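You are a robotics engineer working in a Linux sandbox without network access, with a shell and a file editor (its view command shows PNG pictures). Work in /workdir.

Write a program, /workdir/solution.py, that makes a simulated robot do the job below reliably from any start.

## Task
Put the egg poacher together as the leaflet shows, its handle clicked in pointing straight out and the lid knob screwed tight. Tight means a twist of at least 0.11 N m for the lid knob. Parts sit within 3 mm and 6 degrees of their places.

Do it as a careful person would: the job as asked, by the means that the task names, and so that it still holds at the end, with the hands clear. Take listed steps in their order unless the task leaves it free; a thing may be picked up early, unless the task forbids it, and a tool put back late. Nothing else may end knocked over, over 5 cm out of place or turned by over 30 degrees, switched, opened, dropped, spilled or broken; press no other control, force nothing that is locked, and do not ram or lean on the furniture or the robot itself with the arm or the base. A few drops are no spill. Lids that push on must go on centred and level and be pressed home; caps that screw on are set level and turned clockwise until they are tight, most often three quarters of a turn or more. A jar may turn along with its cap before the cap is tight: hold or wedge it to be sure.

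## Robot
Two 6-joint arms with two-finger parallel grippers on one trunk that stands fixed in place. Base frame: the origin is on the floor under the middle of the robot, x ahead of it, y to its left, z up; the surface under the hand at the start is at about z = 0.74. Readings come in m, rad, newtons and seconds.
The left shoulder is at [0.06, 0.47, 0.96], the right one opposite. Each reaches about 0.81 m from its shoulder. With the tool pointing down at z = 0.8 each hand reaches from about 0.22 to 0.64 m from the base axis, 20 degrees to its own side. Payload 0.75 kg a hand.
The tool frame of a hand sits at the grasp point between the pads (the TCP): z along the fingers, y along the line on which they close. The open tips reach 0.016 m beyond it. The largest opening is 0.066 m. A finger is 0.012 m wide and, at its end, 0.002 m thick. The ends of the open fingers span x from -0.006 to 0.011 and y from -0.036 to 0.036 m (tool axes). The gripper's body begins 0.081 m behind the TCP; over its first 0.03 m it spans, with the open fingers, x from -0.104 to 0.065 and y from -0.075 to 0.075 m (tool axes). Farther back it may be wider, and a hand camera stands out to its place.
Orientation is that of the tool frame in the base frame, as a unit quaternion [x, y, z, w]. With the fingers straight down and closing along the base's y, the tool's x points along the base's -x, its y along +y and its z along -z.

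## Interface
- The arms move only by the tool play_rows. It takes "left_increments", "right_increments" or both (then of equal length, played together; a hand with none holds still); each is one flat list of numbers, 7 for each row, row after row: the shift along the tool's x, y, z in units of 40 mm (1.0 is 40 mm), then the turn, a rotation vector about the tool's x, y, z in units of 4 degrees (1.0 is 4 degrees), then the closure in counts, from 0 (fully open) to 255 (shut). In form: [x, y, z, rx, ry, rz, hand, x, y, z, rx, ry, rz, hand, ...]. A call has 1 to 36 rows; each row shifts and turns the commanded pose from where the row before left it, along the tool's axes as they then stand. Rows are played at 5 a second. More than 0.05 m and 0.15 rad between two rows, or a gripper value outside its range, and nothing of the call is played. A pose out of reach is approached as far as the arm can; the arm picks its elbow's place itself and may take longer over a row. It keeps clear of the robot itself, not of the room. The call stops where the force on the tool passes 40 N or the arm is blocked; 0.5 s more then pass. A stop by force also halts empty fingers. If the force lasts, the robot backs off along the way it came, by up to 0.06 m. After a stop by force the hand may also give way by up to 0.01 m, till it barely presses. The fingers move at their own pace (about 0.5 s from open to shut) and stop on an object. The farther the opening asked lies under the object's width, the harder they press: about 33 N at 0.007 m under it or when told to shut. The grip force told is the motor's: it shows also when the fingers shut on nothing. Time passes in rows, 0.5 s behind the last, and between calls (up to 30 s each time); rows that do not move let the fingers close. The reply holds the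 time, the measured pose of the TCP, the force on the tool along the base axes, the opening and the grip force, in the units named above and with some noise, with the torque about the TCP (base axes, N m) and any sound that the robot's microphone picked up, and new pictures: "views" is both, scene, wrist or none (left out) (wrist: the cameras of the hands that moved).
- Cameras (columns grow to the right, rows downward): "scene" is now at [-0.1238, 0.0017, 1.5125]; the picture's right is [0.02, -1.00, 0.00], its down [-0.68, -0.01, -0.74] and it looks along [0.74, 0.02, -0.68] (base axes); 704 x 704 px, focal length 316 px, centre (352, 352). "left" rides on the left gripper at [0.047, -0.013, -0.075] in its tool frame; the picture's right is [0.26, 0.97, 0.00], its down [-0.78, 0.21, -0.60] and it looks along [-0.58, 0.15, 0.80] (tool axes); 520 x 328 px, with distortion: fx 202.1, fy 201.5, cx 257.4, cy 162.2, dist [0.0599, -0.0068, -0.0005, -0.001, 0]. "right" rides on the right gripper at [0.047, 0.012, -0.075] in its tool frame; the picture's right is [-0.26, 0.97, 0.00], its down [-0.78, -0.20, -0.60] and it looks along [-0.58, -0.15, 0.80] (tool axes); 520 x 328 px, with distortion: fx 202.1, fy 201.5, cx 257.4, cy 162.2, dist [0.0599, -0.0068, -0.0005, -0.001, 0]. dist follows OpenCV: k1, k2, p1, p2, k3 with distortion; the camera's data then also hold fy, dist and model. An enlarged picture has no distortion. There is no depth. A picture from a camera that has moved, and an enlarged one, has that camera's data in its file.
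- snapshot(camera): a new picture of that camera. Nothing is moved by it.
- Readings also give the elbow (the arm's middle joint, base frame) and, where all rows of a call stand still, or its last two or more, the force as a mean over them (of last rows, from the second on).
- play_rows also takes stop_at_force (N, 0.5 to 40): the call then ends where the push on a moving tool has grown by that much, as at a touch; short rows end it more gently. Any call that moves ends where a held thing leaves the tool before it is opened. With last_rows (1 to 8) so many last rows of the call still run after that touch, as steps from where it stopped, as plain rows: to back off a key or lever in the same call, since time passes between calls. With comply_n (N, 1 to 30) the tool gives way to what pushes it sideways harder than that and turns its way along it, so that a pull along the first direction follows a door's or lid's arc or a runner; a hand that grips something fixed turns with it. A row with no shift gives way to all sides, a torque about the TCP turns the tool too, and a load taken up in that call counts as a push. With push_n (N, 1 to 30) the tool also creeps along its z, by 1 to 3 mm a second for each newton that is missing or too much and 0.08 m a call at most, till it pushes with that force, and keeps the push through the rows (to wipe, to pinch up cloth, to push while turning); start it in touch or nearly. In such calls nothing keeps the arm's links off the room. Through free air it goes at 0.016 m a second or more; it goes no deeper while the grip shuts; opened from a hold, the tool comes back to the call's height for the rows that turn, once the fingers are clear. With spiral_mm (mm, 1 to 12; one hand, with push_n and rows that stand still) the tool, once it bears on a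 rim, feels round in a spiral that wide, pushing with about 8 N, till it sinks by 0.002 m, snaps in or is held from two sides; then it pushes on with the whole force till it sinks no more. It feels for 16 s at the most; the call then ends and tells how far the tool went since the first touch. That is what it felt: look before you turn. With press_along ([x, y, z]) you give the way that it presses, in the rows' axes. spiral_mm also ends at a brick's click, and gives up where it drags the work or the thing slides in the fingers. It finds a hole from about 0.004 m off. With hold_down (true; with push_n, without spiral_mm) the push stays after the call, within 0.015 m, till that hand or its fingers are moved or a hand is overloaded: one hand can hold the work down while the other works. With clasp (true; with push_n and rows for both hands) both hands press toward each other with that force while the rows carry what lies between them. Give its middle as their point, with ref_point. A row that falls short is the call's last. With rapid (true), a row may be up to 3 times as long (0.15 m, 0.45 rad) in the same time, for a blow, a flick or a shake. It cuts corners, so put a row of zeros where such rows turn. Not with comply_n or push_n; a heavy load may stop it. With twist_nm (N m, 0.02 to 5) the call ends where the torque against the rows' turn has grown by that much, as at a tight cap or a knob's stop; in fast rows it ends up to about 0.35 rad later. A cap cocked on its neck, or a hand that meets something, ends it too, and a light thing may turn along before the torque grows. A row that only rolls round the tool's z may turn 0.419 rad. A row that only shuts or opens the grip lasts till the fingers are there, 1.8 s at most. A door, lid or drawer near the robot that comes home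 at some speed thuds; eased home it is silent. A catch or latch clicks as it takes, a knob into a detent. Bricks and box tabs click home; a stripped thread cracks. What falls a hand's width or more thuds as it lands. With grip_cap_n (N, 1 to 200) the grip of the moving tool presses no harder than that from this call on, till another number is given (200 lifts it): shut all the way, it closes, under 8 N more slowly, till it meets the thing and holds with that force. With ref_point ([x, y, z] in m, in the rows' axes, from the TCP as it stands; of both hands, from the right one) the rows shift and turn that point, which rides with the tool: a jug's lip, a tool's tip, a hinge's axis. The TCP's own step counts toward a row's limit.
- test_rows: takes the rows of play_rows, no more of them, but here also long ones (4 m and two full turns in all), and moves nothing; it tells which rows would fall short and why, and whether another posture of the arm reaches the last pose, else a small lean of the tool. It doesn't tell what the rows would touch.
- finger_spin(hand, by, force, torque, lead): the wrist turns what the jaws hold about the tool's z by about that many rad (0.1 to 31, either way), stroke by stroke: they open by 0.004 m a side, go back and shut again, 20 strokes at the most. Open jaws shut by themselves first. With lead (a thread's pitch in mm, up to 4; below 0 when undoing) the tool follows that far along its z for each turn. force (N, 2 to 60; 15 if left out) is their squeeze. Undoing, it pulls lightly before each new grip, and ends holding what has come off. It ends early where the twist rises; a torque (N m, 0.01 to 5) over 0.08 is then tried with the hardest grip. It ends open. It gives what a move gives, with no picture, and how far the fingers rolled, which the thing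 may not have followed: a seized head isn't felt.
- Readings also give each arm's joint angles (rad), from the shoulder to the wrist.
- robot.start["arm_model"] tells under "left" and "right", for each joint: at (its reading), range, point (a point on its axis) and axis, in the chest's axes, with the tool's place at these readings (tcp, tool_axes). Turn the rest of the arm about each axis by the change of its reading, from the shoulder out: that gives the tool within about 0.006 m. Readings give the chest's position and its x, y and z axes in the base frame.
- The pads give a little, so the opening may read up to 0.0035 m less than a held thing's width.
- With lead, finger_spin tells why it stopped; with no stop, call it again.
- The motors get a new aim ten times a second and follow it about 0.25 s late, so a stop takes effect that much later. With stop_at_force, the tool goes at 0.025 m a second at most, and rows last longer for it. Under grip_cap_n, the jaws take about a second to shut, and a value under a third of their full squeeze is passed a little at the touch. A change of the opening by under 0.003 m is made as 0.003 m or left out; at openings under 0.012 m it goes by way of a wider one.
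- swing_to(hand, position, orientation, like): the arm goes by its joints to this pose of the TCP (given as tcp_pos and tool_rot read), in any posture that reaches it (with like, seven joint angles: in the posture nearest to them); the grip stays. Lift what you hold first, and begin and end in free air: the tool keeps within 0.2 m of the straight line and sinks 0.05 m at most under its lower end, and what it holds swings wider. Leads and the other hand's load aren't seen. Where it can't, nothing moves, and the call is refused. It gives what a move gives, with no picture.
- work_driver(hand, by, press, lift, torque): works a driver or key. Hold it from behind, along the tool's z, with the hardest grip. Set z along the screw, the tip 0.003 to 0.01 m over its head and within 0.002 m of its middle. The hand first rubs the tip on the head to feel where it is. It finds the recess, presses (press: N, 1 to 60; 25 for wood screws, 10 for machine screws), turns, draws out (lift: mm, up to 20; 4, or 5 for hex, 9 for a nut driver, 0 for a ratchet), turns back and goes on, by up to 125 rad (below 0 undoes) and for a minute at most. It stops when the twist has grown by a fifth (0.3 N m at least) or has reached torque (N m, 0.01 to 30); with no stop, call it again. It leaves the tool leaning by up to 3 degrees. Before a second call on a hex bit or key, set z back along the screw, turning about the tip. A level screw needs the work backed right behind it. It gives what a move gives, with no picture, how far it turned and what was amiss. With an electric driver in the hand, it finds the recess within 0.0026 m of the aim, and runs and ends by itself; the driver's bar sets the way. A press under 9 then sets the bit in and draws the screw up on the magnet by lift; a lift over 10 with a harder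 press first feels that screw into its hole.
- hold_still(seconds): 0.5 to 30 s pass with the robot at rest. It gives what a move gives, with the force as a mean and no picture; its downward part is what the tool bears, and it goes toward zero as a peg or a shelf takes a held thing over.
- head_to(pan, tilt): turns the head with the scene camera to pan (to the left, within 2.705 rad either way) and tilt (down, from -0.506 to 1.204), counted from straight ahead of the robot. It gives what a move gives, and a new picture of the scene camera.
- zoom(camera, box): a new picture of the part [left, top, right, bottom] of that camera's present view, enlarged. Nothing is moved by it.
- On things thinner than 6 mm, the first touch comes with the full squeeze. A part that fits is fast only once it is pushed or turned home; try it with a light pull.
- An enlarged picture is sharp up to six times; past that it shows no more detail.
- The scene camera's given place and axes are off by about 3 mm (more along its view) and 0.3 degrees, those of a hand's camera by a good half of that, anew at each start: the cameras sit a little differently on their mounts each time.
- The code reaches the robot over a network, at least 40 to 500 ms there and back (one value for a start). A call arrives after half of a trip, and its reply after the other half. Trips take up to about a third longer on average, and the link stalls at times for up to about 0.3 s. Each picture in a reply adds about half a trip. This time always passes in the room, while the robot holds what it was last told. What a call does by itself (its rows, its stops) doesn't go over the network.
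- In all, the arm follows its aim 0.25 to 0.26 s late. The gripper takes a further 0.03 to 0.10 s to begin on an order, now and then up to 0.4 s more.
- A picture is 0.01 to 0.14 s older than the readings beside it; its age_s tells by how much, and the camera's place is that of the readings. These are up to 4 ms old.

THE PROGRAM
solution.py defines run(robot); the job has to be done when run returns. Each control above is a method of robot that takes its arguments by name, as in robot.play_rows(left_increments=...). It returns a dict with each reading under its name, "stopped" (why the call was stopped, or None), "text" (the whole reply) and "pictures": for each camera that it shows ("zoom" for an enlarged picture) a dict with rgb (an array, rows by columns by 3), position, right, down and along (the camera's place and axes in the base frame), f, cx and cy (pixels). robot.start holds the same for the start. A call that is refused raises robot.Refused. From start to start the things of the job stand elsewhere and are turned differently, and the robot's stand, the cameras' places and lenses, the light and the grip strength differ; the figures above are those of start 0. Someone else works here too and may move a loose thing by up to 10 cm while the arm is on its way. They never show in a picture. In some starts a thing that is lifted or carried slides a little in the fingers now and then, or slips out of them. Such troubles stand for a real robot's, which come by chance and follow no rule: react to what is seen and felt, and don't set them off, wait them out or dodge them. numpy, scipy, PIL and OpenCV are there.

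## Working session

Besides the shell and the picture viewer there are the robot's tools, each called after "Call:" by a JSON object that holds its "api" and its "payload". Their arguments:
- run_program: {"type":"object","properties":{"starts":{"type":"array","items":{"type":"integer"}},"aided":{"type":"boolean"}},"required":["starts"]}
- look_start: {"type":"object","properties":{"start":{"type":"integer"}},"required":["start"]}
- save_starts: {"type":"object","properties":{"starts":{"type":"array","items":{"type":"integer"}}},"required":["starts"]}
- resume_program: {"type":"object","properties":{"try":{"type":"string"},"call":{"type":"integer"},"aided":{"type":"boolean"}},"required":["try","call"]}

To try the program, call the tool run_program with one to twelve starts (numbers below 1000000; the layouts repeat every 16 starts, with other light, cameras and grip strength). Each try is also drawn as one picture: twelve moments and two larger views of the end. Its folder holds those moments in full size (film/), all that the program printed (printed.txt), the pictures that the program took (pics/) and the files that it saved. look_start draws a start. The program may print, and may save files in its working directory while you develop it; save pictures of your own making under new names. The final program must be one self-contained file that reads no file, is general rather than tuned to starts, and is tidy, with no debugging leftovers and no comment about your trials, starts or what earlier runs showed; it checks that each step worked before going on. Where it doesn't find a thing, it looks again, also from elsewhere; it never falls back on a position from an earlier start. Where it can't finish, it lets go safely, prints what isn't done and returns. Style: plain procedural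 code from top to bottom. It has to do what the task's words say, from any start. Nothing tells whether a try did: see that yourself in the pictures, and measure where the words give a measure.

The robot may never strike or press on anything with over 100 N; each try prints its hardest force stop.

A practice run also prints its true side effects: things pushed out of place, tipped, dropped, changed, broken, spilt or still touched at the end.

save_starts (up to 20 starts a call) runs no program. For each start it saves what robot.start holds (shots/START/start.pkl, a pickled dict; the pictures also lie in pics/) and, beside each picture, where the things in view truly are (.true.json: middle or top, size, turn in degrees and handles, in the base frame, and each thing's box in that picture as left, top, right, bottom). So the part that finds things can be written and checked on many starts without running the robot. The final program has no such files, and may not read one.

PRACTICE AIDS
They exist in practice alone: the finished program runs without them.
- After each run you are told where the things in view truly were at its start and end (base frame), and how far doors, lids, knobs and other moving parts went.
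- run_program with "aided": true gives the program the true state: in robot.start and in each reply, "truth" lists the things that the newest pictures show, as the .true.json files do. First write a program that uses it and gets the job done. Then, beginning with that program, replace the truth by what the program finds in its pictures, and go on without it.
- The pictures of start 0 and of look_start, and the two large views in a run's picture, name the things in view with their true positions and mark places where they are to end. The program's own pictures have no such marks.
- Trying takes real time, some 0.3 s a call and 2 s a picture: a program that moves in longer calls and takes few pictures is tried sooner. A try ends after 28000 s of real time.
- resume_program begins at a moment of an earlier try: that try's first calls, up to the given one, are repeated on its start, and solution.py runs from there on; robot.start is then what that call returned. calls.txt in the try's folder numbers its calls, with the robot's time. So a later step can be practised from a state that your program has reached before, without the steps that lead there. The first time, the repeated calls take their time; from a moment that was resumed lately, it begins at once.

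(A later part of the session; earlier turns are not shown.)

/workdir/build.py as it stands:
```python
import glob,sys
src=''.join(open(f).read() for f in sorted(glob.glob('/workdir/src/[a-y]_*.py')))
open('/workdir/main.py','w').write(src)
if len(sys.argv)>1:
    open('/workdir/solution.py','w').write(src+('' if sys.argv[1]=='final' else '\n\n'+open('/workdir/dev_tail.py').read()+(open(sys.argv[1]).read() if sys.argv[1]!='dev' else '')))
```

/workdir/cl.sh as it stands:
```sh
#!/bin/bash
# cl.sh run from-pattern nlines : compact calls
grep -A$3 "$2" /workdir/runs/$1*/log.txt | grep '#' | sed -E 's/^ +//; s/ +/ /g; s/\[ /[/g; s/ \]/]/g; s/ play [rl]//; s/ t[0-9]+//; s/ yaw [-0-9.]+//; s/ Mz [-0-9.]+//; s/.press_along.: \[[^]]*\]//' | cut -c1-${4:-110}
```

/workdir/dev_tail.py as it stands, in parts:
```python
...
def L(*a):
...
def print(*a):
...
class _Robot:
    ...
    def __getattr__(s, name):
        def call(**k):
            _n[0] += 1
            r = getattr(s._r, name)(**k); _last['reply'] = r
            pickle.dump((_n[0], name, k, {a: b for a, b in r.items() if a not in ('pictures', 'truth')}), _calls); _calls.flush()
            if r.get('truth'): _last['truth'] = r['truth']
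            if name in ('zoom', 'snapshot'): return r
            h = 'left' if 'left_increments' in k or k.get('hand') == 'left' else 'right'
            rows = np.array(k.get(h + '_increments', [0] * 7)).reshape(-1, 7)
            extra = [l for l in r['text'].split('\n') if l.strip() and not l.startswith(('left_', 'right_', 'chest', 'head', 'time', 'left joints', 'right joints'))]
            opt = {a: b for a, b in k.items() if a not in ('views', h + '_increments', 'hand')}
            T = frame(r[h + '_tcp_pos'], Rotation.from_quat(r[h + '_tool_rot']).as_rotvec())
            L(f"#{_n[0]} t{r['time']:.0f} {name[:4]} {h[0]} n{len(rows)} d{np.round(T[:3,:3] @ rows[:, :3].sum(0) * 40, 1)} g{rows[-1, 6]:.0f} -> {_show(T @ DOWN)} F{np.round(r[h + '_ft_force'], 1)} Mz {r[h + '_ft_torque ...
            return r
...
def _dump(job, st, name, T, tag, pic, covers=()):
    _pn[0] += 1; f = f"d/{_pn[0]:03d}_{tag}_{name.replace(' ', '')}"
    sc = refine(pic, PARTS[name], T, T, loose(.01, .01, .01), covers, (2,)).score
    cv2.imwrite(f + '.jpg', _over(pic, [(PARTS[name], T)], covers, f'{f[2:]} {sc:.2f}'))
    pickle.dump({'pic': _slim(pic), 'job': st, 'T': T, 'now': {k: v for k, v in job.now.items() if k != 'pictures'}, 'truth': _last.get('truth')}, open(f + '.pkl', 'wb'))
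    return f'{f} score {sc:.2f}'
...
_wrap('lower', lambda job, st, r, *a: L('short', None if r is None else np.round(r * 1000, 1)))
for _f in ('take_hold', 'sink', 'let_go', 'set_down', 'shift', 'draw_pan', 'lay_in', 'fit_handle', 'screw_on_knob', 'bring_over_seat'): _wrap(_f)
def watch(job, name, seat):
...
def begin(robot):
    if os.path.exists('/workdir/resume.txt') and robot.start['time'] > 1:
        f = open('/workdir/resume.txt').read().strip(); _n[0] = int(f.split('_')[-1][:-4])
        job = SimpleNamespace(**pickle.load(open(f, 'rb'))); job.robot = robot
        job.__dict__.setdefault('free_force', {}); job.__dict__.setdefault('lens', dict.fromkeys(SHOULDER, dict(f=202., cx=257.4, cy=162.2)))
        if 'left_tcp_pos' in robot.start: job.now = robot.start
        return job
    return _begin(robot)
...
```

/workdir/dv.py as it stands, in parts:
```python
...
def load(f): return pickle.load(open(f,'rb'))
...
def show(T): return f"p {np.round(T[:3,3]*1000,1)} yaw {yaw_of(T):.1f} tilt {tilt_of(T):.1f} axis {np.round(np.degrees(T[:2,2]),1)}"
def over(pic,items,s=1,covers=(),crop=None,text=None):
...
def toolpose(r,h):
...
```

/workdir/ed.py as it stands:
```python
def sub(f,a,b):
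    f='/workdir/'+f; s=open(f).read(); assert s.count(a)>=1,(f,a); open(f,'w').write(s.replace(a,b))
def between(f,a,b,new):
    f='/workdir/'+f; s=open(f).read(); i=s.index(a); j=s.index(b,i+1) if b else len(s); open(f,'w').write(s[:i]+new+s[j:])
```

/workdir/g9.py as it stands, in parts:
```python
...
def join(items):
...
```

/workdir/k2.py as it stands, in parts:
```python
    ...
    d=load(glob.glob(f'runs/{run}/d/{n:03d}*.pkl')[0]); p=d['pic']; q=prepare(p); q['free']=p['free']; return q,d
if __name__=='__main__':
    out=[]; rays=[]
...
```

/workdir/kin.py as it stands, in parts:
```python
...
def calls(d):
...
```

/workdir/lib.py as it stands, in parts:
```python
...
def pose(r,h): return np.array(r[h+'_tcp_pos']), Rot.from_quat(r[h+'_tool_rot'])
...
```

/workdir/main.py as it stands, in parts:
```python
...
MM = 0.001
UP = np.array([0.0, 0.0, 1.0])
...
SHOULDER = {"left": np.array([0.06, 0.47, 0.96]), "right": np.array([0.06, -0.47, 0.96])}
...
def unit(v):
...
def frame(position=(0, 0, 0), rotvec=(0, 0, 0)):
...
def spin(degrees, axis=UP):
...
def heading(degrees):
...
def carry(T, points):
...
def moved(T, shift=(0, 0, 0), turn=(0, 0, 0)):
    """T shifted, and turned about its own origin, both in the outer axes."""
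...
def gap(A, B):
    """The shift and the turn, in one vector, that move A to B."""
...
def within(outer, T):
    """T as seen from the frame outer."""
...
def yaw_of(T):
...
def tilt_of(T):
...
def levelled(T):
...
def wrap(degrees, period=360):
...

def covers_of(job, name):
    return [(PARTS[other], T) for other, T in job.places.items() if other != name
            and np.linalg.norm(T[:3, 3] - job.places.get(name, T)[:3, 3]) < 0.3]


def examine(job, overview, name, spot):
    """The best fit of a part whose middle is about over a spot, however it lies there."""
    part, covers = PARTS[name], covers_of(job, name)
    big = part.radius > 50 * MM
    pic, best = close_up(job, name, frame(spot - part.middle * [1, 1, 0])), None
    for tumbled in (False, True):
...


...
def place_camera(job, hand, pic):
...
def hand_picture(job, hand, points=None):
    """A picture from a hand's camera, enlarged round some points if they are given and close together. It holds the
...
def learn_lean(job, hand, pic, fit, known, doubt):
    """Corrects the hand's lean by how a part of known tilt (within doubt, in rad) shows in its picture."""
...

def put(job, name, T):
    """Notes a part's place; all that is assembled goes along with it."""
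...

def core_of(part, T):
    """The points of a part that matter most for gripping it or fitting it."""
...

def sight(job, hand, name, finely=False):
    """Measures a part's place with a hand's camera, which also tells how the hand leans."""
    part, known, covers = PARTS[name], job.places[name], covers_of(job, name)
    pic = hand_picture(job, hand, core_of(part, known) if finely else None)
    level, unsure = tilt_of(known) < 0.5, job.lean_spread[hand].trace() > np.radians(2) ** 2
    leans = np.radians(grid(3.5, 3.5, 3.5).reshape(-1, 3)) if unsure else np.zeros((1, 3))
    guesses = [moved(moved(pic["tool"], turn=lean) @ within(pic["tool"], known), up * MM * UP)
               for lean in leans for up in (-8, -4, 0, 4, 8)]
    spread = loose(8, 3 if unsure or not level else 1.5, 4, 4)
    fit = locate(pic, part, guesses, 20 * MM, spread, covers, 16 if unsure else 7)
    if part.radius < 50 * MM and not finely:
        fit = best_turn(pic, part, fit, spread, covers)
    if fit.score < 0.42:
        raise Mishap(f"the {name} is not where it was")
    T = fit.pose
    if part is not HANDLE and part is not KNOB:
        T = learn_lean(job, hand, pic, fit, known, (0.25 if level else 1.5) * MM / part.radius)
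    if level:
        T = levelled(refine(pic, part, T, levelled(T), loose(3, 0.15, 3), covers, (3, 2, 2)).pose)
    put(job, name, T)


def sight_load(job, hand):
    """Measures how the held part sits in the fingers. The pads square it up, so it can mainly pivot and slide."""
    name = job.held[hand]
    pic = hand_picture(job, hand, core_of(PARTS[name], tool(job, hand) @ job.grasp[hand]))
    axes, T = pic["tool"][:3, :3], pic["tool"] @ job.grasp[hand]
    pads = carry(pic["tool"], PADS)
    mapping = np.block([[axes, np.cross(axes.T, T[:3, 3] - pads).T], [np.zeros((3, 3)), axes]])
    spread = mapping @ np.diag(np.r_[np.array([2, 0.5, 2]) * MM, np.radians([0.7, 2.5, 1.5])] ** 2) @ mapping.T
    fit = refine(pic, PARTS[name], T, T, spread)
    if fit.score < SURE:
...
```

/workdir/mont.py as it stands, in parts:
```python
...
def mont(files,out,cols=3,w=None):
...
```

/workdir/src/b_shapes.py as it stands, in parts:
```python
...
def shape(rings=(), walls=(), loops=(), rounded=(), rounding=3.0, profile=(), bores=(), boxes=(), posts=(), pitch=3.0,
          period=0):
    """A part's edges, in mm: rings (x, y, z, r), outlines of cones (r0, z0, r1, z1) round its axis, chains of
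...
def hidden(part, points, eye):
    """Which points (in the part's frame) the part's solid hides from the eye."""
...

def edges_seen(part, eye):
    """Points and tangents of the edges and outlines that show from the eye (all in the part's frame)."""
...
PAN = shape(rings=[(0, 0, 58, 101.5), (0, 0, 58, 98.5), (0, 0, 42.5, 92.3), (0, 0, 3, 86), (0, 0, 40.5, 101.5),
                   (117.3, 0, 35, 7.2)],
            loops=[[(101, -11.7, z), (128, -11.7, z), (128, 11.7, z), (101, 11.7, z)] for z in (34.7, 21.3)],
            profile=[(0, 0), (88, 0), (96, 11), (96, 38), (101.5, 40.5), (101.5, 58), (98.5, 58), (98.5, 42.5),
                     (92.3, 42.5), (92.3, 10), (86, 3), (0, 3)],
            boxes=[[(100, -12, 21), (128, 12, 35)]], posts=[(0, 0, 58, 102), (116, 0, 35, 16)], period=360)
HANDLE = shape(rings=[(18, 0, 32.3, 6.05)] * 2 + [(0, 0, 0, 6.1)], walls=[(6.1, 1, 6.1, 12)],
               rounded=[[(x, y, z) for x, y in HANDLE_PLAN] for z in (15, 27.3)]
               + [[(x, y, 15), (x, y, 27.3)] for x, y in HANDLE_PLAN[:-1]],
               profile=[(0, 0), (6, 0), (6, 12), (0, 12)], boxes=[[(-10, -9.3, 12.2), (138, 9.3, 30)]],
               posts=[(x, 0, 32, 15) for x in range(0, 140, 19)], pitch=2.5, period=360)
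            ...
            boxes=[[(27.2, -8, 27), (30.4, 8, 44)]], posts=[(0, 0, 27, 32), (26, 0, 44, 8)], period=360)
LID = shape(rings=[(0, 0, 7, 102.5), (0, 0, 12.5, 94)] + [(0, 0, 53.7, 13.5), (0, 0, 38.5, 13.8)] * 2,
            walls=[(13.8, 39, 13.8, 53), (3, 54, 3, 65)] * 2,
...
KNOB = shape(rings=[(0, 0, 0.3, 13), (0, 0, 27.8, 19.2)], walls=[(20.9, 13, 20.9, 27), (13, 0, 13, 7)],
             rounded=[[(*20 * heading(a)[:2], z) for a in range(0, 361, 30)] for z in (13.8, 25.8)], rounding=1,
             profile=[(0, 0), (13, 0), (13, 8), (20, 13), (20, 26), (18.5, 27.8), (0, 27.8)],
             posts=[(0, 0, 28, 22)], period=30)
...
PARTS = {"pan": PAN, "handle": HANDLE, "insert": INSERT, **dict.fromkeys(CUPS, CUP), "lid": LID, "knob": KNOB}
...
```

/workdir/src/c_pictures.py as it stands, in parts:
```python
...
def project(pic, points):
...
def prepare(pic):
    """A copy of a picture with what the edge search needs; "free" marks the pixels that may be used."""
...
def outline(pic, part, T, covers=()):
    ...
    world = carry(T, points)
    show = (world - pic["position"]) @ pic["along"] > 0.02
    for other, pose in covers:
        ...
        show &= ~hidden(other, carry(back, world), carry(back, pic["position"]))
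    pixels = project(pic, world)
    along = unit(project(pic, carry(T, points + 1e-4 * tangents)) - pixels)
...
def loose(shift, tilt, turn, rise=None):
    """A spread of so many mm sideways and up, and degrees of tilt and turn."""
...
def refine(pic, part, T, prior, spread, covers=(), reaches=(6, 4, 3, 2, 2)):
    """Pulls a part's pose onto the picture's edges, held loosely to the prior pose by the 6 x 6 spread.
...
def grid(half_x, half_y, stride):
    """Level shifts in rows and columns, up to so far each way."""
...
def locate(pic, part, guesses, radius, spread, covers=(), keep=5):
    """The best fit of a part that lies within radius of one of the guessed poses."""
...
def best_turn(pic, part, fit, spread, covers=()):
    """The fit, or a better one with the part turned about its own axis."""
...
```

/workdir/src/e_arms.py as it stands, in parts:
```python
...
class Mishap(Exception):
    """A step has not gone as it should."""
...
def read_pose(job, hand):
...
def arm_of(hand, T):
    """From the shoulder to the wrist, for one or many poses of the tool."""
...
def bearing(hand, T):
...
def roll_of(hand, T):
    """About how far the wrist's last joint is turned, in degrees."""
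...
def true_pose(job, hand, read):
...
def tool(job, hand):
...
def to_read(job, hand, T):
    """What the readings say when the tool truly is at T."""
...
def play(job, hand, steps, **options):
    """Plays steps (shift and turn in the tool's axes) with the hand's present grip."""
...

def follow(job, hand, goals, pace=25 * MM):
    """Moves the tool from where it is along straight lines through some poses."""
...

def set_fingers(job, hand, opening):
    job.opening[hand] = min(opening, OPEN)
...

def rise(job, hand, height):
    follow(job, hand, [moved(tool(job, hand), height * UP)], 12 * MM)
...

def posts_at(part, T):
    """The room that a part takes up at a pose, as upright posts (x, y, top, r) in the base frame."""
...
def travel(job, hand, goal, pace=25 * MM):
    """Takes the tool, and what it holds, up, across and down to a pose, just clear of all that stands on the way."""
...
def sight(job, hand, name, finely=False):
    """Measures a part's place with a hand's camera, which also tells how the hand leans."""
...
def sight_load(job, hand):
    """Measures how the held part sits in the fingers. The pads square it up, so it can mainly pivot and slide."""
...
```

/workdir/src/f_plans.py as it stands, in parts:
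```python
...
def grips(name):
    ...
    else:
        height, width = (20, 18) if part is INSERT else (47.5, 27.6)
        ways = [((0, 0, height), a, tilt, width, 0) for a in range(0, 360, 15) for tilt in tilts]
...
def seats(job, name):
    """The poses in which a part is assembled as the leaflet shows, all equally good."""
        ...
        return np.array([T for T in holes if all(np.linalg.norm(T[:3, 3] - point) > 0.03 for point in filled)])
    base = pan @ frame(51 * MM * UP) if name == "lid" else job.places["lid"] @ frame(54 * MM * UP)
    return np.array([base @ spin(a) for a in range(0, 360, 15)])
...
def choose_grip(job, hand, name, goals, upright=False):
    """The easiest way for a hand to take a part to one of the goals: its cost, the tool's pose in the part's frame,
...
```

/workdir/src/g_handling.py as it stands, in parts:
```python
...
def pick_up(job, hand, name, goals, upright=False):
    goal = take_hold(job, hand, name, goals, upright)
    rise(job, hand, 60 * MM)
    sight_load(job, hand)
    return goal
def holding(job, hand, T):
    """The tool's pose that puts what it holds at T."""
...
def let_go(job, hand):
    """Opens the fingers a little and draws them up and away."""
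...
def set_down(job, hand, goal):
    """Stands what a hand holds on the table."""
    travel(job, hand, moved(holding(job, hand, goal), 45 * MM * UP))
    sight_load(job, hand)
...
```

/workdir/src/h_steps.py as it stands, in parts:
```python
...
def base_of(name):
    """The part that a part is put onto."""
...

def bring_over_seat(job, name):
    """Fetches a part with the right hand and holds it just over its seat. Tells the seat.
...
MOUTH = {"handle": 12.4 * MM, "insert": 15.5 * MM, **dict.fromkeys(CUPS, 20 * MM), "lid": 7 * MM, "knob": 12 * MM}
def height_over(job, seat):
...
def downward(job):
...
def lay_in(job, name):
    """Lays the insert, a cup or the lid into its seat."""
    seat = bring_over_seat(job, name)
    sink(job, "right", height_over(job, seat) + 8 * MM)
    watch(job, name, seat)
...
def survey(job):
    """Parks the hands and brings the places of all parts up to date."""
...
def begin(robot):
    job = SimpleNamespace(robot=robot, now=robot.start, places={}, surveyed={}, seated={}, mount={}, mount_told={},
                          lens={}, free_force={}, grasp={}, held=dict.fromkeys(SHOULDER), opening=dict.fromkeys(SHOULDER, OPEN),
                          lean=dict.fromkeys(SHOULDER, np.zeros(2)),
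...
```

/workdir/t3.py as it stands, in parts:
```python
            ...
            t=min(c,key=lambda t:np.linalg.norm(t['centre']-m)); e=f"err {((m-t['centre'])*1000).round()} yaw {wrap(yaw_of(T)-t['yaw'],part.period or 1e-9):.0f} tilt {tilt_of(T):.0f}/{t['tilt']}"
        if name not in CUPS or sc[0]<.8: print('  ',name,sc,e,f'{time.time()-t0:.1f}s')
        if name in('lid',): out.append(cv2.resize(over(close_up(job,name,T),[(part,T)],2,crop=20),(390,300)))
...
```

```bash
cd /workdir && python3 - <<'EOF'
from ed import *
between('src/b_shapes.py','LID = shape','KNOB =','''LID = shape(rings=[(0, 0, 7, 102.5), (0, 0, 9, 102.5), (0, 0, 12, 93.9), (0, 0, 66, 2)]
            + [(0, 0, 55, 13), (0, 0, 39.5, 14)] * 2, walls=[(14, 40, 14, 54), (2.9, 55, 2.9, 65)] * 2,
            rounded=[[(*84.5 * heading(a)[:2], 23.7) for a in np.arange(0, 361, 7.5)]], rounding=8, pitch=4,
            profile=[(0, 0), (96, 0), (96, 7), (102.5, 7), (102.5, 9), (93.5, 12), (92, 23), (86, 29), (50, 36),
                     (14, 39.5), (14, 55), (3, 55), (3, 66), (0, 66)],
            posts=[(0, 0, 12, 103), (0, 0, 31, 93), (0, 0, 39, 50), (0, 0, 66, 14)])
''')
sub('src/f_plans.py','(47.5, 27.6)','(48, 28)')
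sub('src/f_plans.py','frame(54 * MM * UP)','frame(55 * MM * UP)')
between('src/e_arms.py','def follow(','def set_fingers','''def path(hand, start, end, pace):
    """The poses of the rows on a straight line. The wrist unwinds the way that keeps it within its range, and the
    rows are shorter where the arm is nearly stretched and the elbow would have to whip round."""
    twist = yaw_of(within(start, end))
    unwound = roll_of(hand, end) - roll_of(hand, start) - wrap(bearing(hand, end) - bearing(hand, start))
    twist += 360 * round((unwound - twist) / 360)
    swing, shift = gap(np.eye(4), within(start, end) @ spin(-twist))[3:], end[:3, 3] - start[:3, 3]

    def poses(shares):
        return np.array([moved(start @ frame(rotvec=s * swing) @ spin(s * twist), s * shift) for s in shares])

    shares = np.linspace(0, 1, 21)
    bend = np.arccos(np.minimum(np.linalg.norm(arm_of(hand, poses(shares)), axis=1) / 0.606, 0.99))
    even = max(np.linalg.norm(shift) / pace, np.hypot(np.linalg.norm(swing), np.radians(twist)) / 0.11, 0.01) / 20
    rows = np.r_[0, np.cumsum(np.maximum(np.abs(np.diff(np.log(bend))) / 0.08, even))]
    return poses(np.interp(np.linspace(0, rows[-1], 2 + int(rows[-1]))[1:], rows, shares))


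def follow(job, hand, goals, pace=25 * MM):
    """Moves the tool from where it is along straight lines through some poses."""
    poses = [read_pose(job, hand)]
    for goal in goals:
        poses += list(path(hand, poses[-1], to_read(job, hand, goal), pace))
    stopped = play(job, hand, [gap(np.eye(4), within(a, b)) for a, b in zip(poses, poses[1:] + poses[-1:])])
    if stopped:
        raise Mishap(f"the {hand} hand was stopped: {stopped}")


''')
between('src/e_arms.py','def rise(','def posts_at','''def rise_to(job, hand, goal):
    """Moves up to a pose, and once more if the soft joints have left the tool far below it."""
    follow(job, hand, [goal], 10 * MM)
    if tool(job, hand)[2, 3] < goal[2, 3] - 10 * MM:
        follow(job, hand, [goal], 10 * MM)


def step_down(job, hand, goal):
    """Moves the tool a little way down to a pose. Tells whether something bears it there. The joints' friction shows
    as an upward force too, so the most that has shown in the first stretch of the way down is left out."""
    follow(job, hand, [goal], 8 * MM)
    force, top, free = job.now[hand + "_ft_force"][2], *job.descent[hand]
    if top - tool(job, hand)[2, 3] > 30 * MM and free > -np.inf:
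        return force > free + 4
    job.descent[hand] = top, max(free, force)
    return force > 14


def lower(job, hand, goal, way):
    """Comes down onto a pose along a line. The soft joints are true only while none of them turns back, so it
    goes in steps that all lead down, each putting right most of what is left aside. Tells how far off it ends."""
    job.descent[hand] = tool(job, hand)[2, 3], -np.inf
    for _ in range(24):
        error = gap(true_pose(job, hand, to_read(job, hand, goal)), tool(job, hand))
        height, aside = error[2], error[:3] - error[2] * way / way[2]
        depth = np.clip(0.3 * height, 2.5 * MM, 12 * MM)
        shift, turn = (0.7, 0.2) if height < 15 * MM else (0.9, 0.8)
        if height < 1.2 * MM or step_down(job, hand, moved(tool(job, hand), -shift * aside - depth * way / way[2],
                                                           -turn * error[3:])):
            break
    return gap(goal, tool(job, hand))[:3]


def sink(job, hand, most):
    """Lets the tool go on straight down, by so much at most. Tells whether it has come to be borne."""
    floor = tool(job, hand)[2, 3] - most
    for _ in range(10 + int(most / (2 * MM))):
        if step_down(job, hand, moved(tool(job, hand), -2.5 * MM * UP)):
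            return True
        if tool(job, hand)[2, 3] < floor:
            break
    return False


''')
sub('src/g_handling.py','    rise(job, hand, 60 * MM)\n','    rise_to(job, hand, moved(tool(job, hand), 55 * MM * UP - 10 * MM * heading(bearing(hand, tool(job, hand)))))\n')
sub('src/g_handling.py','moved(holding(job, hand, goal), 45 * MM * UP))','moved(holding(job, hand, goal), 60 * MM * UP))')
between('src/h_steps.py','def bring_over_seat','MOUTH =','''def look_at_seat(job, name, T):
    """Measures the place of what a part goes onto. The empty hand looks from nearly the posture T in which it will
    come back with the part, so that the arm's errors cancel, but drawn back so far that its camera sees the whole."""
    base = base_of(name)
    back = unit(T[:3, 0] * [1, 1, 0])
    view = moved(T, 60 * MM * UP + np.clip((job.places[base][:3, 3] - T[:3, 3]) @ back + 55 * MM, 0, 80 * MM) * back)
    travel(job, "right", moved(view, 30 * MM * UP))
    sight(job, "right", base)
    follow(job, "right", [view], 10 * MM)
    sight(job, "right", base)


def fetch(job, name):
    """Picks a part up with the right hand, having looked at its seat. Tells the seat."""
    base, upright = base_of(name), name == "knob"
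    grip = choose_grip(job, "right", name, seats(job, name), upright)
    seat = within(job.places[base], grip.goal)
    look_at_seat(job, name, grip.goal @ grip.pose)
    lean = job.lean["right"]
    pick_up(job, "right", name, (job.places[base] @ seat)[None], upright)
    job.lean["right"] = lean
    return job.places[base] @ seat


def bring_over(job, seat):
    """Holds the part in the right hand just over the mouth of its seat."""
    mouth = moved(seat, (MOUTH[job.held["right"]] + 4 * MM) * UP)
    way = UP + 0.12 * heading(bearing("right", holding(job, "right", mouth)))
    for _ in range(3):
        start = moved(holding(job, "right", mouth), 60 * MM * way)
        (rise_to if np.linalg.norm(gap(start, tool(job, "right"))[:2]) < 0.03 else travel)(job, "right", start)
        sight_load(job, "right")
        if np.linalg.norm(lower(job, "right", holding(job, "right", mouth), way)[:2]) < 1.1 * MM:
            break


''')
sub('src/h_steps.py','''    seat = bring_over_seat(job, name)
''','''    seat = fetch(job, name)
    bring_over(job, seat)
''')
for n in ('handle','knob'): sub('src/h_steps.py',f'''    seat = bring_over_seat(job, "{n}")
''',f'''    seat = fetch(job, "{n}")
    bring_over(job, seat)
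''')
sub('src/h_steps.py','free_force={}','descent={}')
sub('dev_tail.py',"'free_force'","'descent'")
sub('dev_tail.py',"'bring_over_seat'","'fetch', 'bring_over'")
sub('dev_tail.py'," Mz {r[h + '_ft_torque'][2]:.2f}"," M{np.round(r[h + '_ft_torque'], 2)}")
EOF
cat > x3.py <<'EOF'

def _run(robot):
    job = begin(robot); survey(job)
    name = 'lid' if 'cup 1' in job.seated else 'insert'
    seat = fetch(job, name)
    for off in ((0, 0), (3.5, 0), (0, 3.5), (-3.5, 0), (0, -3.5)):
        L('OFFSET', off)
        bring_over(job, moved(seat, np.r_[off, 0] * MM))
        sink(job, 'right', height_over(job, seat) + 8 * MM); watch(job, name, seat)
        if height_over(job, seat) > 4 * MM:
            sight_load(job, 'right')
            play(job, 'right', np.zeros((4, 6)), push_n=8, spiral_mm=6, press_along=downward(job))
            sight_load(job, 'right'); watch(job, name, seat)
    if name == 'lid':
        bring_over(job, seat); sink(job, 'right', height_over(job, seat) + 8 * MM); watch(job, name, seat)
        let_go(job, 'right'); job.seated[name] = within(job.places['pan'], seat); survey(job)
EOF
python3 build.py x3.py; grep STATE runs/013_start0/log.txt | tr '\n' ' '
```

```text
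  STATE 37 real 81s   STATE 92 real 187s   STATE 127 real 234s   STATE 162 real 287s   STATE 207 real 348s   STATE 251 real 410s   STATE 297 real 498s   STATE 379 real 641s   STATE 413 real 692s   STATE 461 real 780s 
```

```bash
cd /workdir && python3 - <<'EOF'
from ed import *
between('dev_tail.py',"    if os.path.exists('/workdir/resume.txt')","        job = SimpleNamespace(**pickle","""    if robot.start['time'] > 1:
        import glob
        def near(f):
            now = pickle.load(open(f, 'rb'))['now']; return abs(now['time'] - robot.start['time']) + 1000 * np.abs(np.subtract(now['right_tcp_pos'], robot.start['right_tcp_pos'])).sum()
        f = min(sorted(glob.glob('/workdir/runs/*/d/state_*.pkl'))[-400:], key=near); _n[0] = int(f.split('_')[-1][:-4]); L('RESUME', f, near(f))
""")
EOF
rm -f resume.txt; python3 build.py x3.py
```

```text
(no output)
```

Call:
{"api": "resume_program", "payload": {"try": "runs/013_start0", "call": 162, "aided": true}}

```text
start 0: the program ran to its end; ended at 501 s after 143 calls; force stops 0; side effects: poacher rack is still touched; picture: runs/014_start0/film.png
truly, at the start (base frame, m): poacher insert middle [0.562, 0.318, 0.766], turned -122.0 degrees; poaching cup middle [0.426, 0.056, 0.774], turned 170.0 degrees; poaching cup middle [0.325, 0.166, 0.762], turned 41.0 degrees; poaching cup middle [0.33, -0.002, 0.762], turned 60.0 degrees; poaching cup middle [0.403, -0.134, 0.774], turned -114.0 degrees; glass poacher lid middle [0.683, -0.492, 0.782], turned -144.0 degrees; lid knob middle [0.373, -0.246, 0.757], turned -115.0 degrees; pan handle middle [0.425, -0.388, 0.775], turned -90.0 degrees; beech pastry board middle [0.55, -0.12, 0.756], turned -90.0 degrees; poacher pan middle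 [0.59, -0.088, 0.781], turned -90.0 degrees
truly, at the end (base frame, m): poacher insert middle [0.517, -0.238, 0.809], turned -175.0 degrees; poaching cup middle [0.275, -0.078, 0.762], turned 163.0 degrees; poaching cup middle [0.325, 0.166, 0.762], turned 41.0 degrees; poaching cup middle [0.33, -0.002, 0.762], turned 60.0 degrees; poaching cup middle [0.403, -0.134, 0.774], turned -114.0 degrees; glass poacher lid middle [0.683, -0.492, 0.782], turned -144.0 degrees; lid knob middle [0.373, -0.246, 0.757], turned -115.0 degrees; pan handle middle [0.525, -0.422, 0.791], turned -87.0 degrees; poacher pan middle [0.516, -0.251, 0.781], turned -87.0 degrees; beech pastry board middle [0.55, -0.12, 0.756], turned -90.0 degrees; leaflet middle [0.823, -0.112, 0.873], turned -91.0 degrees
```

Call:
{"api": "resume_program", "payload": {"try": "runs/013_start0", "call": 461, "aided": true}}

```text
start 0: the program ran to its end; ended at 1155 s after 221 calls; force stops 0; side effects: none; picture: runs/015_start0/film.png
truly, at the start (base frame, m): poacher insert middle [0.562, 0.318, 0.766], turned -122.0 degrees; poaching cup middle [0.426, 0.056, 0.774], turned 170.0 degrees; poaching cup middle [0.325, 0.166, 0.762], turned 41.0 degrees; poaching cup middle [0.33, -0.002, 0.762], turned 60.0 degrees; poaching cup middle [0.403, -0.134, 0.774], turned -114.0 degrees; glass poacher lid middle [0.683, -0.492, 0.782], turned -144.0 degrees; lid knob middle [0.373, -0.246, 0.757], turned -115.0 degrees; pan handle middle [0.425, -0.388, 0.775], turned -90.0 degrees; beech pastry board middle [0.55, -0.12, 0.756], turned -90.0 degrees; poacher pan middle [0.59, -0.088, 0.781], turned -90.0 degrees
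truly, at the end (base frame, m): poacher insert middle [0.525, -0.232, 0.808], turned -175.0 degrees; poaching cup middle [0.486, -0.199, 0.795], turned 142.0 degrees; poaching cup middle [0.558, -0.192, 0.795], turned 47.0 degrees; poaching cup middle [0.565, -0.265, 0.795], turned -39.0 degrees; poaching cup middle [0.492, -0.271, 0.795], turned -131.0 degrees; glass poacher lid middle [0.524, -0.232, 0.836], turned -130.0 degrees; lid knob middle [0.373, -0.246, 0.757], turned -115.0 degrees; pan handle middle [0.538, -0.417, 0.791], turned -86.0 degrees; pepper pot middle [0.305, -0.805, 0.773], turned -90.0 degrees; salt pot middle [0.305, -0.885, 0.773], turned -90.0 degrees
```

```bash
cd /workdir && for r in 014 015; do grep -B1 'watch\|OFFSET\|short\|spiral\|_see' runs/${r}*/log.txt | grep -v '^--\|> ' | awk '/#/{c=$0; if(/spiral/){print; c=""}; next} /watch/{if(c)print c} {c=""; print}' | sed -E 's/^ +//; s/ +/ /g; s/\[ /[/g; s/ \]/]/g; s/d\///; s/.press_along.: \[[^]]*\]//; s/^#[0-9]+ t[0-9]+ play r n[0-9] d[^g]*g255 -> .*\] F/   F/; s/ax \[-?0\. -?0\.\] //; s/y-?[0-9.]+t/t/g' | cut -c1-260; done
```

```text
002_see_pan score 0.67 [520.6 -229.4 755.2] yaw -89.2 moved [3. -5.3 3.6] [0. 0. 1.9] lean [2.6 -1.1]
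003_see_pan score 0.65 [520.3 -230.1 755.8] yaw -88.7 moved [-0.3 -0.7 0.5] [0. 0. 0.5] lean [2.8 -1.3]
004_see_insert score 0.81 [470.8 9.3 756.1] yaw 12.8 moved [2.5 -3.3 1.3] [0. 0. -0.3] lean [2.5 -1.3]
005_see_insert score 0.84 [470.9 9.1 756.3] yaw 12.8 moved [0.1 -0.1 0.1] [0. 0. -0.1] lean [2.4 -1.3]
short [-0.8 -0.6 -1.]
006_load_insert score 0.82 grasp changed [-1.9 0.1 0.9] [0.1 -1.2 0.4]
OFFSET (0, 0)
short [0.5 0.1 0.7]
008_watch_insert off seat [1.2 1.6 -0.5 0.7 -0.1 0.4] insert[0.523, -0.231, 0.808]t0 pan[0.523, -0.245, 0.781]t0
OFFSET (3.5, 0)
short [0.7 0.6 0.5]
010_watch_insert off seat [3.4 2.1 12.7 0.2 -0. 0.] insert[0.525, -0.23, 0.822]t4 pan[0.522, -0.246, 0.781]t0
011_load_insert score 0.75 grasp changed [-0.9 -0.1 0.5] [0.6 -3.2 0.3]
012_load_insert score 0.79 grasp changed [1.1 0. -0.6] [-0.3 4. -0.6]
013_watch_insert off seat [2.8 -0.4 -0.8 -0.2 0.1 0.6] insert[0.524, -0.233, 0.808]t0 pan[0.523, -0.245, 0.781]t0
OFFSET (0, 3.5)
short [-0.7 0.2 -1.4]
015_watch_insert off seat [2.3 1.8 -0.2 0.4 0.4 0.5] insert[0.524, -0.231, 0.809]t0 pan[0.523, -0.245, 0.781]t0
OFFSET (-3.5, 0)
short [0.1 0.1 0.2]
017_watch_insert off seat [-2. 1. -1.5 0.2 -0.1 0.5] insert[0.519, -0.232, 0.808]t0 pan[0.521, -0.246, 0.781]t0
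OFFSET (0, -3.5)
short [0.2 0.7 -0.2]
019_watch_insert off seat [2.1 -2.1 14.1 0.5 -0.3 -0.] insert[0.524, -0.236, 0.824]t0 pan[0.518, -0.246, 0.781]t0
020_load_insert score 0.70 grasp changed [0.2 -0.3 0.] [0.4 0.4 -0.1]
021_load_insert score 0.69 grasp changed [-0.4 -0.5 -0.1] [0.7 -0.5 -0.6]
022_watch_insert off seat [-4.4 -5.1 -2.3 0.2 0.4 3.2] insert[0.517, -0.238, 0.808]t0 pan[0.516, -0.251, 0.781]t0
001_see_pan score 0.55 [522.8 -227.5 747.7] yaw -89.1 moved [5.3 -3.4 -4.] [0. 0. 2.1] lean [2.8 -1.3]
002_see_pan score 0.60 [522.6 -227.5 748.5] yaw -88.7 moved [-0.2 -0.1 0.8] [0. 0. 0.4] lean [2.9 -1.4]
003_see_lid score 0.71 [679.1 -492.3 752.4] yaw 0.4 ax [4.8 -3.4] moved [6.2 -11.2 4.5] [-0.3 -0.3 -0.2] lean [3.1 -1.2]
004_see_lid score 0.81 [679.3 -492. 752.6] yaw 0.4 ax [4.9 -3.4] moved [0.2 0.3 0.2] [-0. 0.1 -0.] lean [3. -1.2]
short [-0. -0.2 -1.2]
005_load_lid score 0.76 grasp changed [-1.6 -0. 0.1] [0.2 -1.4 -0.2]
OFFSET (0, 0)
short [-0.2 1.8 1.8]
short [0.5 0.4 1.2]
008_watch_lid off seat [0.6 1.3 11.5 0.5 -0.2 0.3] lid[0.526, -0.23, 0.84]t3 pan[0.523, -0.245, 0.781]t0
009_load_lid score 0.84 grasp changed [-1.6 -0.1 0.4] [0.1 -2.1 -0.1]
010_load_lid score 0.64 grasp changed [0.6 0.3 0.1] [-0.4 0.6 0.5]
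011_watch_lid off seat [2.9 3.8 10.6 2.3 -1.9 -0.1] lid[0.527, -0.228, 0.84]t5 pan[0.522, -0.246, 0.781]t0
OFFSET (3.5, 0)
short [1.9 1.1 1.2]
short [1.1 0.6 1.]
short [0.4 0.3 2.]
015_watch_lid off seat [4.7 0.8 12.9 0.2 -0.1 0.2] lid[0.53, -0.231, 0.842]t1 pan[0.521, -0.248, 0.781]t0
016_load_lid score 0.76 grasp changed [-0.4 -0.2 0.1] [0.2 -0.4 -0.1]
017_load_lid score 0.74 grasp changed [-3.7 -0.1 -0.5] [0.2 -4.6 -0.1]
018_watch_lid off seat [12.5 5.2 10.6 0.8 -5. -0.7] lid[0.535, -0.227, 0.84]t6 pan[0.527, -0.242, 0.781]t0
OFFSET (0, 3.5)
short [1.4 -0.3 0.1]
short [0.4 0.1 1.1]
021_watch_lid off seat [1.8 3.4 5.9 0.4 -0.3 0.] lid[0.526, -0.229, 0.836]t0 pan[0.527, -0.242, 0.781]t0
022_load_lid score 0.73 grasp changed [0.6 -0.4 -0.] [0.5 0.8 -0.2]
023_load_lid score 0.73 grasp changed [-0.5 -0.5 0.1] [0.2 1. -0.2]
024_watch_lid off seat [-0.1 1.7 6. -0.1 0.4 2.7] lid[0.524, -0.229, 0.836]t0 pan[0.526, -0.241, 0.781]t0
OFFSET (-3.5, 0)
short [1. 0.6 1.2]
short [0.9 -0.1 1.2]
027_watch_lid off seat [-2.4 0.9 12. 0.5 -0. -0.3] lid[0.522, -0.231, 0.842]t1 pan[0.519, -0.254, 0.781]t0
028_load_lid score 0.76 grasp changed [0. 0.1 -0.] [-0.1 0.1 0.1]
029_load_lid score 0.69 grasp changed [0.3 -0.6 0.1] [0.4 0.7 -0.1]
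030_watch_lid off seat [-7.5 -3.5 5.8 -0.2 0.1 1.5] lid[0.517, -0.235, 0.836]t0 pan[0.519, -0.247, 0.781]t0
OFFSET (0, -3.5)
short [0.2 0.3 2.6]
032_watch_lid off seat [1.2 -3.1 13.4 0.2 -0.5 0.] lid[0.526, -0.234, 0.843]t1 pan[0.519, -0.247, 0.781]t0
033_load_lid score 0.73 grasp changed [-0. -0. -0.1] [0. -0. 0.]
034_load_lid score 0.71 grasp changed [-2.9 -0.9 0.2] [0.6 -3.6 0.]
035_watch_lid off seat [9.3 0.2 10.1 0.8 -3.8 2.1] lid[0.531, -0.231, 0.841]t4 pan[0.525, -0.246, 0.781]t0
short [0. -0.2 -0.7]
037_watch_lid off seat [0.5 -0.7 6.2 0.2 0. 0.2] lid[0.525, -0.232, 0.837]t0 pan[0.525, -0.246, 0.781]t0
```

```bash
cd /workdir && python3 - <<'EOF'
from kin import *
for run in ('014','015'):
    C=calls(f'runs/{run}_start0')
    for i,(n,name,k,r) in enumerate(C):
        if name=='zoom' and k['camera']=='scene' and C[i-1][1]=='play_rows' and 'spiral_mm' not in C[i-1][2] and i>5:
            rs=[c[3] for c in C[i-7:i] if c[1]=='play_rows']; print(run,n,' '.join(f"{x['right_tcp_pos'][2]*1000:.0f}:{x['right_ft_force'][2]:.0f}({x['right_ft_torque'][0]:.2f},{x['right_ft_torque'][1]:.2f})" for x in rs))
        if 'spiral_mm' in k: print('    ',[l for l in r['text'].split('\n') if not l.startswith(('left','right','chest','head','time'))],r['stopped'])
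EOF
cd runs; python3 ../mont.py ../pics/m.png 3 0 014*/d/003*.jpg 015*/d/001*.jpg 015*/d/002*.jpg
```

```text
014 210 838:2(-0.14,0.15) 836:1(-0.11,0.14) 834:2(-0.13,0.13) 830:2(-0.12,0.15) 829:3(-0.26,0.08) 828:4(-0.33,0.02) 828:9(-0.33,0.17)
014 229 853:2(-0.08,0.12) 850:1(-0.13,0.10) 848:1(-0.12,0.16) 845:2(-0.12,0.09) 844:2(-0.17,0.04) 842:3(-0.24,0.02) 841:6(-0.25,0.06)
     ['the right tool went since the first touch: [-0.0007, -0.0021, -0.0133]', 'stopped in row 4 (right hand): it sank and bears again, or is held from two sides; the commanded pose is now the measured one'] stopped in row 4 (right hand): it sank and bears again, or is held from two sides; the commanded pose is now the measured one
014 257 839:2(0.02,0.24) 838:2(-0.08,0.15) 835:1(-0.06,0.21) 833:2(-0.06,0.17) 830:2(-0.13,0.11) 830:4(-0.31,0.12) 828:6(-0.41,0.05)
014 282 838:2(-0.13,0.14) 835:0(-0.07,0.10) 833:1(-0.12,0.15) 830:2(-0.12,0.16) 828:1(-0.10,0.09) 828:4(-0.29,0.07) 826:7(-0.27,0.18)
014 301 852:2(-0.09,0.19) 849:2(-0.10,0.14) 847:1(-0.15,0.09) 845:1(-0.11,0.12) 844:2(-0.27,0.18) 842:4(-0.36,0.06) 842:5(-0.30,-0.10)
     ['the right tool went since the first touch: [-0.0064, -0.0024, -0.0166]', 'stopped in row 4 (right hand): it sank and bears again, or is held from two sides; the commanded pose is now the measured one'] stopped in row 4 (right hand): it sank and bears again, or is held from two sides; the commanded pose is now the measured one
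015 516 880:-0(-0.08,0.04) 876:-0(-0.11,0.14) 874:-0(-0.07,0.12) 871:0(-0.12,0.15) 870:2(0.13,0.09) 869:6(-0.12,0.01) 868:8(-0.25,0.04)
     ['the right tool went since the first touch: [0.0008, 0.0015, -0.0004]'] None
015 566 885:-0(-0.05,0.15) 877:-2(0.05,-0.21) 874:-2(-0.07,0.14) 873:-1(-0.11,0.14) 872:-0(-0.08,0.17) 870:2(-0.25,0.02) 869:3(-0.07,0.07)
     ['the right tool went since the first touch: [0.0043, 0.0036, -0.0033]'] None
015 602 871:-1(-0.13,0.13) 870:-1(-0.13,0.13) 867:0(-0.14,0.14) 865:0(-0.06,0.15) 863:-1(-0.10,0.10) 862:2(-0.35,0.22) 861:6(-0.47,0.32)
     ['the right tool went since the first touch: [-0.003, -0.0004, 0.0002]'] None
015 638 879:-1(-0.06,0.16) 876:-1(-0.07,0.15) 873:-0(-0.12,0.10) 869:-2(0.06,-0.17) 868:2(0.01,0.24) 868:5(0.04,0.41) 867:10(0.00,0.43)
     ['the right tool went since the first touch: [-0.0054, -0.0035, -0.0066]', 'stopped in row 4 (right hand): it sank and bears again, or is held from two sides; the commanded pose is now the measured one'] stopped in row 4 (right hand): it sank and bears again, or is held from two sides; the commanded pose is now the measured one
015 658 884:-1(0.02,0.13) 880:0(-0.04,0.19) 877:-1(-0.05,0.15) 873:-1(-0.04,0.20) 871:-1(-0.04,0.16) 869:2(-0.26,0.12) 869:5(-0.57,0.07)
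     ['the right tool went since the first touch: [0.0051, 0.0029, -0.0029]'] None
015 677 874:-1(-0.10,0.08) 873:-1(-0.11,0.09) 870:-2(-0.13,0.14) 868:-1(-0.11,0.12) 865:-1(-0.11,0.11) 863:-1(-0.11,0.12) 861:4(-0.71,0.28)
015 682 863:-1(-0.11,0.12) 861:4(-0.71,0.28) 861:-1(-0.14,-0.22) 861:-1(0.02,-0.15) 919:-4(0.12,-0.17) 1050:1(-0.12,-0.09)
```

View /workdir/pics/m.png

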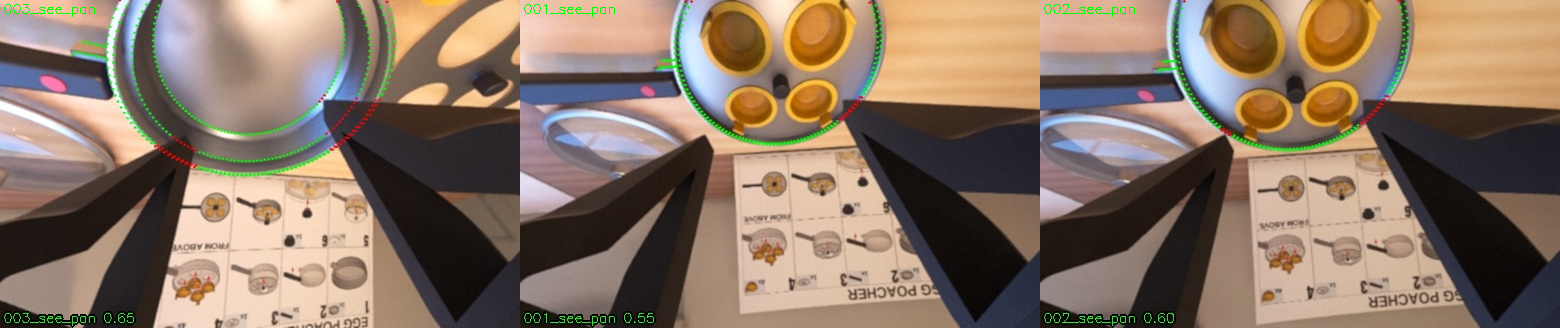

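```bash
cd /workdir && python3 - <<'EOF'
from ed import *
sub('src/d_survey.py','def examine(','''def assembly(job, pic):
    """The pan and all that is fitted to it as one shape, made of the edges that show from a picture's camera."""
    eye = carry(np.linalg.inv(job.places["pan"]), pic["position"])
    members, edges = {"pan": np.eye(4), **job.seated}, []
    for name, seat in members.items():
        points, tangents = edges_seen(PARTS[name], carry(np.linalg.inv(seat), eye))
        points, tangents = carry(seat, points), tangents @ seat[:3, :3].T
        covers = [(PARTS[other], T) for other, T in members.items() if other != name]
        edges.append(np.c_[points, tangents][~covered(covers, points, eye)])
    return SimpleNamespace(**{**vars(PAN), "sharp": np.vstack(edges), "solid": np.zeros(1), "boxes": []})


def examine(''')
between('src/c_pictures.py','    show = (world - pic["position"]) @ pic["along"] > 0.02','    pixels = project(pic, world)','''    show = ((world - pic["position"]) @ pic["along"] > 0.02) & ~covered(covers, world, pic["position"])
''')
sub('src/b_shapes.py','def edges_seen(','''def covered(covers, points, eye):
    """Which points are hidden from the eye by any of some parts, each given with its pose."""
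    out = np.zeros(len(points), bool)
    for part, T in covers:
        out |= hidden(part, carry(np.linalg.inv(T), points), carry(np.linalg.inv(T), eye))
    return out


def edges_seen(''')
between('src/e_arms.py','def sight(','def sight_load','''def sight(job, hand, name, finely=False):
    """Measures a part's place with a hand's camera, which also tells how the hand leans.
    A fitted part is found along with the pan and the rest, and then measured by itself."""
    pic = hand_picture(job, hand, core_of(PARTS[name], job.places[name]) if finely else None)
    whole = "pan" if name in job.seated else name
    part, known = assembly(job, pic) if whole == "pan" else PARTS[whole], job.places[whole]
    covers = covers_of(job, whole, job.seated if whole == "pan" else ())
    level, unsure = tilt_of(known) < 0.5, job.lean_spread[hand].trace() > np.radians(2) ** 2
    leans = np.radians(grid(3.5, 3.5, 3.5).reshape(-1, 3)) if unsure else np.zeros((1, 3))
    guesses = [moved(moved(pic["tool"], turn=lean) @ within(pic["tool"], known), up * MM * UP)
               for lean in leans for up in (-8, -4, 0, 4, 8)]
    spread = loose(8, 3 if unsure or not level else 1.5, 4, 4)
    fit = locate(pic, part, guesses, 20 * MM, spread, covers, 16 if unsure else 7)
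    if part.radius < 50 * MM and not finely:
        fit = best_turn(pic, part, fit, spread, covers)
    if fit.score < 0.42:
        raise Mishap(f"the {name} is not where it was")
    T = fit.pose
    if part is not HANDLE and part is not KNOB:
        T = learn_lean(job, hand, pic, fit, known, (0.25 if level else 1.5) * MM / part.radius)
    if level:
        T = levelled(refine(pic, part, T, levelled(T), loose(3, 0.15, 3), covers, (3, 2, 2)).pose)
    put(job, whole, T)
    if whole == "pan" and job.seated:
        T = job.places[name]
        T = refine(pic, PARTS[name], T, T, loose(1.5, 0.1, 2, 0.3), covers_of(job, name), (3, 2, 2)).pose
        job.places[name] = levelled(T)
        job.seated.update({other: within(job.places["pan"], job.places[other]) for other in job.seated})


''')
between('src/e_arms.py','def put(','def core_of','')
between('src/d_survey.py','def covers_of','def assembly','''def covers_of(job, name, but=()):
    """The other parts near a part, with their poses."""
    return [(PARTS[other], T) for other, T in job.places.items() if other != name and other not in but
            and np.linalg.norm(T[:3, 3] - job.places.get(name, T)[:3, 3]) < 0.3]


def put(job, name, T):
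    """Notes a part's place. All that is fitted to the pan goes along with it."""
    job.places[name] = T
    if name == "pan":
        job.places.update({other: T @ seat for other, seat in job.seated.items()})


''')
EOF
python3 build.py; cat > rs.py <<'EOF'
# re-run sight() offline on saved pictures:  rs.py run n1 n2 ...
from k2 import *
import main,sys,glob
def resight(run,n,finely=False):
    f=glob.glob(f'runs/{run}*/d/{n:03d}*.pkl')[0]; d=load(f); p=prepare(d['pic']); p['free']=d['pic']['free']; job=SimpleNamespace(**d['job'])
    name=f.split('_')[-1][:-4].replace('cup','cup '); hand='right' if p['read'][1,3]<0 or np.linalg.norm(toolpose(d['now'],'right')[:3,3]-p['read'][:3,3])<.01 else 'left'
    hand=min(SHOULDER,key=lambda h:np.linalg.norm(toolpose(d['now'],h)[:3,3]-p['read'][:3,3])); job.now=d['now']
    place_camera(job,hand,p); main.hand_picture=lambda *a:p; t0=time.time()
    try:
        if '_load_' in f: main.sight_load(job,hand); T=p['tool']@job.grasp[hand]
        else: main.sight(job,hand,name,'dist' not in p); T=job.places[name]
    except Mishap as e: print(n,e); T=d['T']
    sc=refine(p,PARTS[name],T,T,loose(.01,.01,.01),covers_of(job,name) if '_see_' in f else (),(2,)).score
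    print(n,name,'was',np.round(d['T'][:3,3]*1000,1),'now',show(T),f'{sc:.2f}',np.round(np.degrees(job.lean[hand]),1),f'{time.time()-t0:.1f}s')
    return over(p,[(PARTS[name],T)],covers=covers_of(job,name) if '_see_' in f else (),text=f'{n}')
if __name__=='__main__':
    mont([resight(sys.argv[1],int(n)) for n in sys.argv[2:]],'pics/m.png',3)
EOF
python3 rs.py 014 2 3;  python3 rs.py 013 4 5 26 27 34 35 62 63 69 70; python3 rs.py 015 1 2
```

```text
2 pan was [ 520.6 -229.4  755.2] now p [ 521.2 -228.7  756. ] yaw -89.3 tilt 0.0 axis [0. 0.] 0.66 [ 2.4 -1.1] 0.5s
3 pan was [ 520.3 -230.1  755.8] now p [ 520.6 -229.7  756.4] yaw -89.0 tilt 0.0 axis [0. 0.] 0.63 [ 2.5 -1.2] 0.5s
4 pan was [ 526.3 -236.   753.1] now p [ 526.2 -236.1  753.2] yaw -90.3 tilt 0.0 axis [0. 0.] 0.63 [ 2.4 -1.2] 0.2s
5 pan was [ 526.4 -235.8  753.4] now p [ 526.4 -235.7  753.4] yaw -90.5 tilt 0.0 axis [0. 0.] 0.61 [ 2.4 -0.9] 0.3s
26 pan was [ 520.3 -229.2  754.9] now p [ 520.2 -229.2  754.9] yaw -89.3 tilt 0.0 axis [0. 0.] 0.63 [ 2.5 -1. ] 0.4s
27 pan was [ 522.8 -227.6  753. ] now p [ 522.8 -227.7  753.1] yaw -89.5 tilt 0.0 axis [0. 0.] 0.60 [ 2.4 -1. ] 0.5s
34 insert was [ 517.3 -227.3  794.3] now p [ 517.  -227.1  794. ] yaw -178.9 tilt 0.0 axis [0. 0.] 0.72 [ 2.6 -0.9] 0.3s
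35 insert was [ 517.6 -227.7  794.7] now p [ 517.6 -227.7  794. ] yaw -179.1 tilt 0.0 axis [0. 0.] 0.69 [ 2.7 -1. ] 0.5s
62 insert was [ 519.2 -226.1  794. ] now p [ 518.4 -228.3  799.6] yaw -179.8 tilt 0.0 axis [0. 0.] 0.52 [ 2.7 -1.4] 0.2s
63 insert was [ 516.4 -226.7  799. ] now p [ 516.2 -226.5  798.9] yaw 177.0 tilt 0.0 axis [0. 0.] 0.60 [ 2.8 -1.4] 0.4s
69 pan was [ 521.  -227.5  750.6] now p [ 518.1 -225.9  756. ] yaw -88.7 tilt 0.0 axis [0. 0.] 0.67 [ 2.2 -1. ] 0.2s
70 pan was [ 521.2 -228.   751.8] now p [ 515.6 -227.   758.6] yaw -90.9 tilt 0.0 axis [0. 0.] 0.54 [ 2.4 -1.6] 0.4s
1 pan was [ 522.8 -227.5  747.7] now p [ 519.  -227.9  755.5] yaw -88.0 tilt 0.0 axis [0. 0.] 0.61 [ 2.6 -1.7] 0.3s
2 pan was [ 522.6 -227.5  748.5] now p [ 518.9 -227.6  755.3] yaw -88.0 tilt 0.0 axis [0. 0.] 0.57 [ 2.7 -1.8] 0.4s
```

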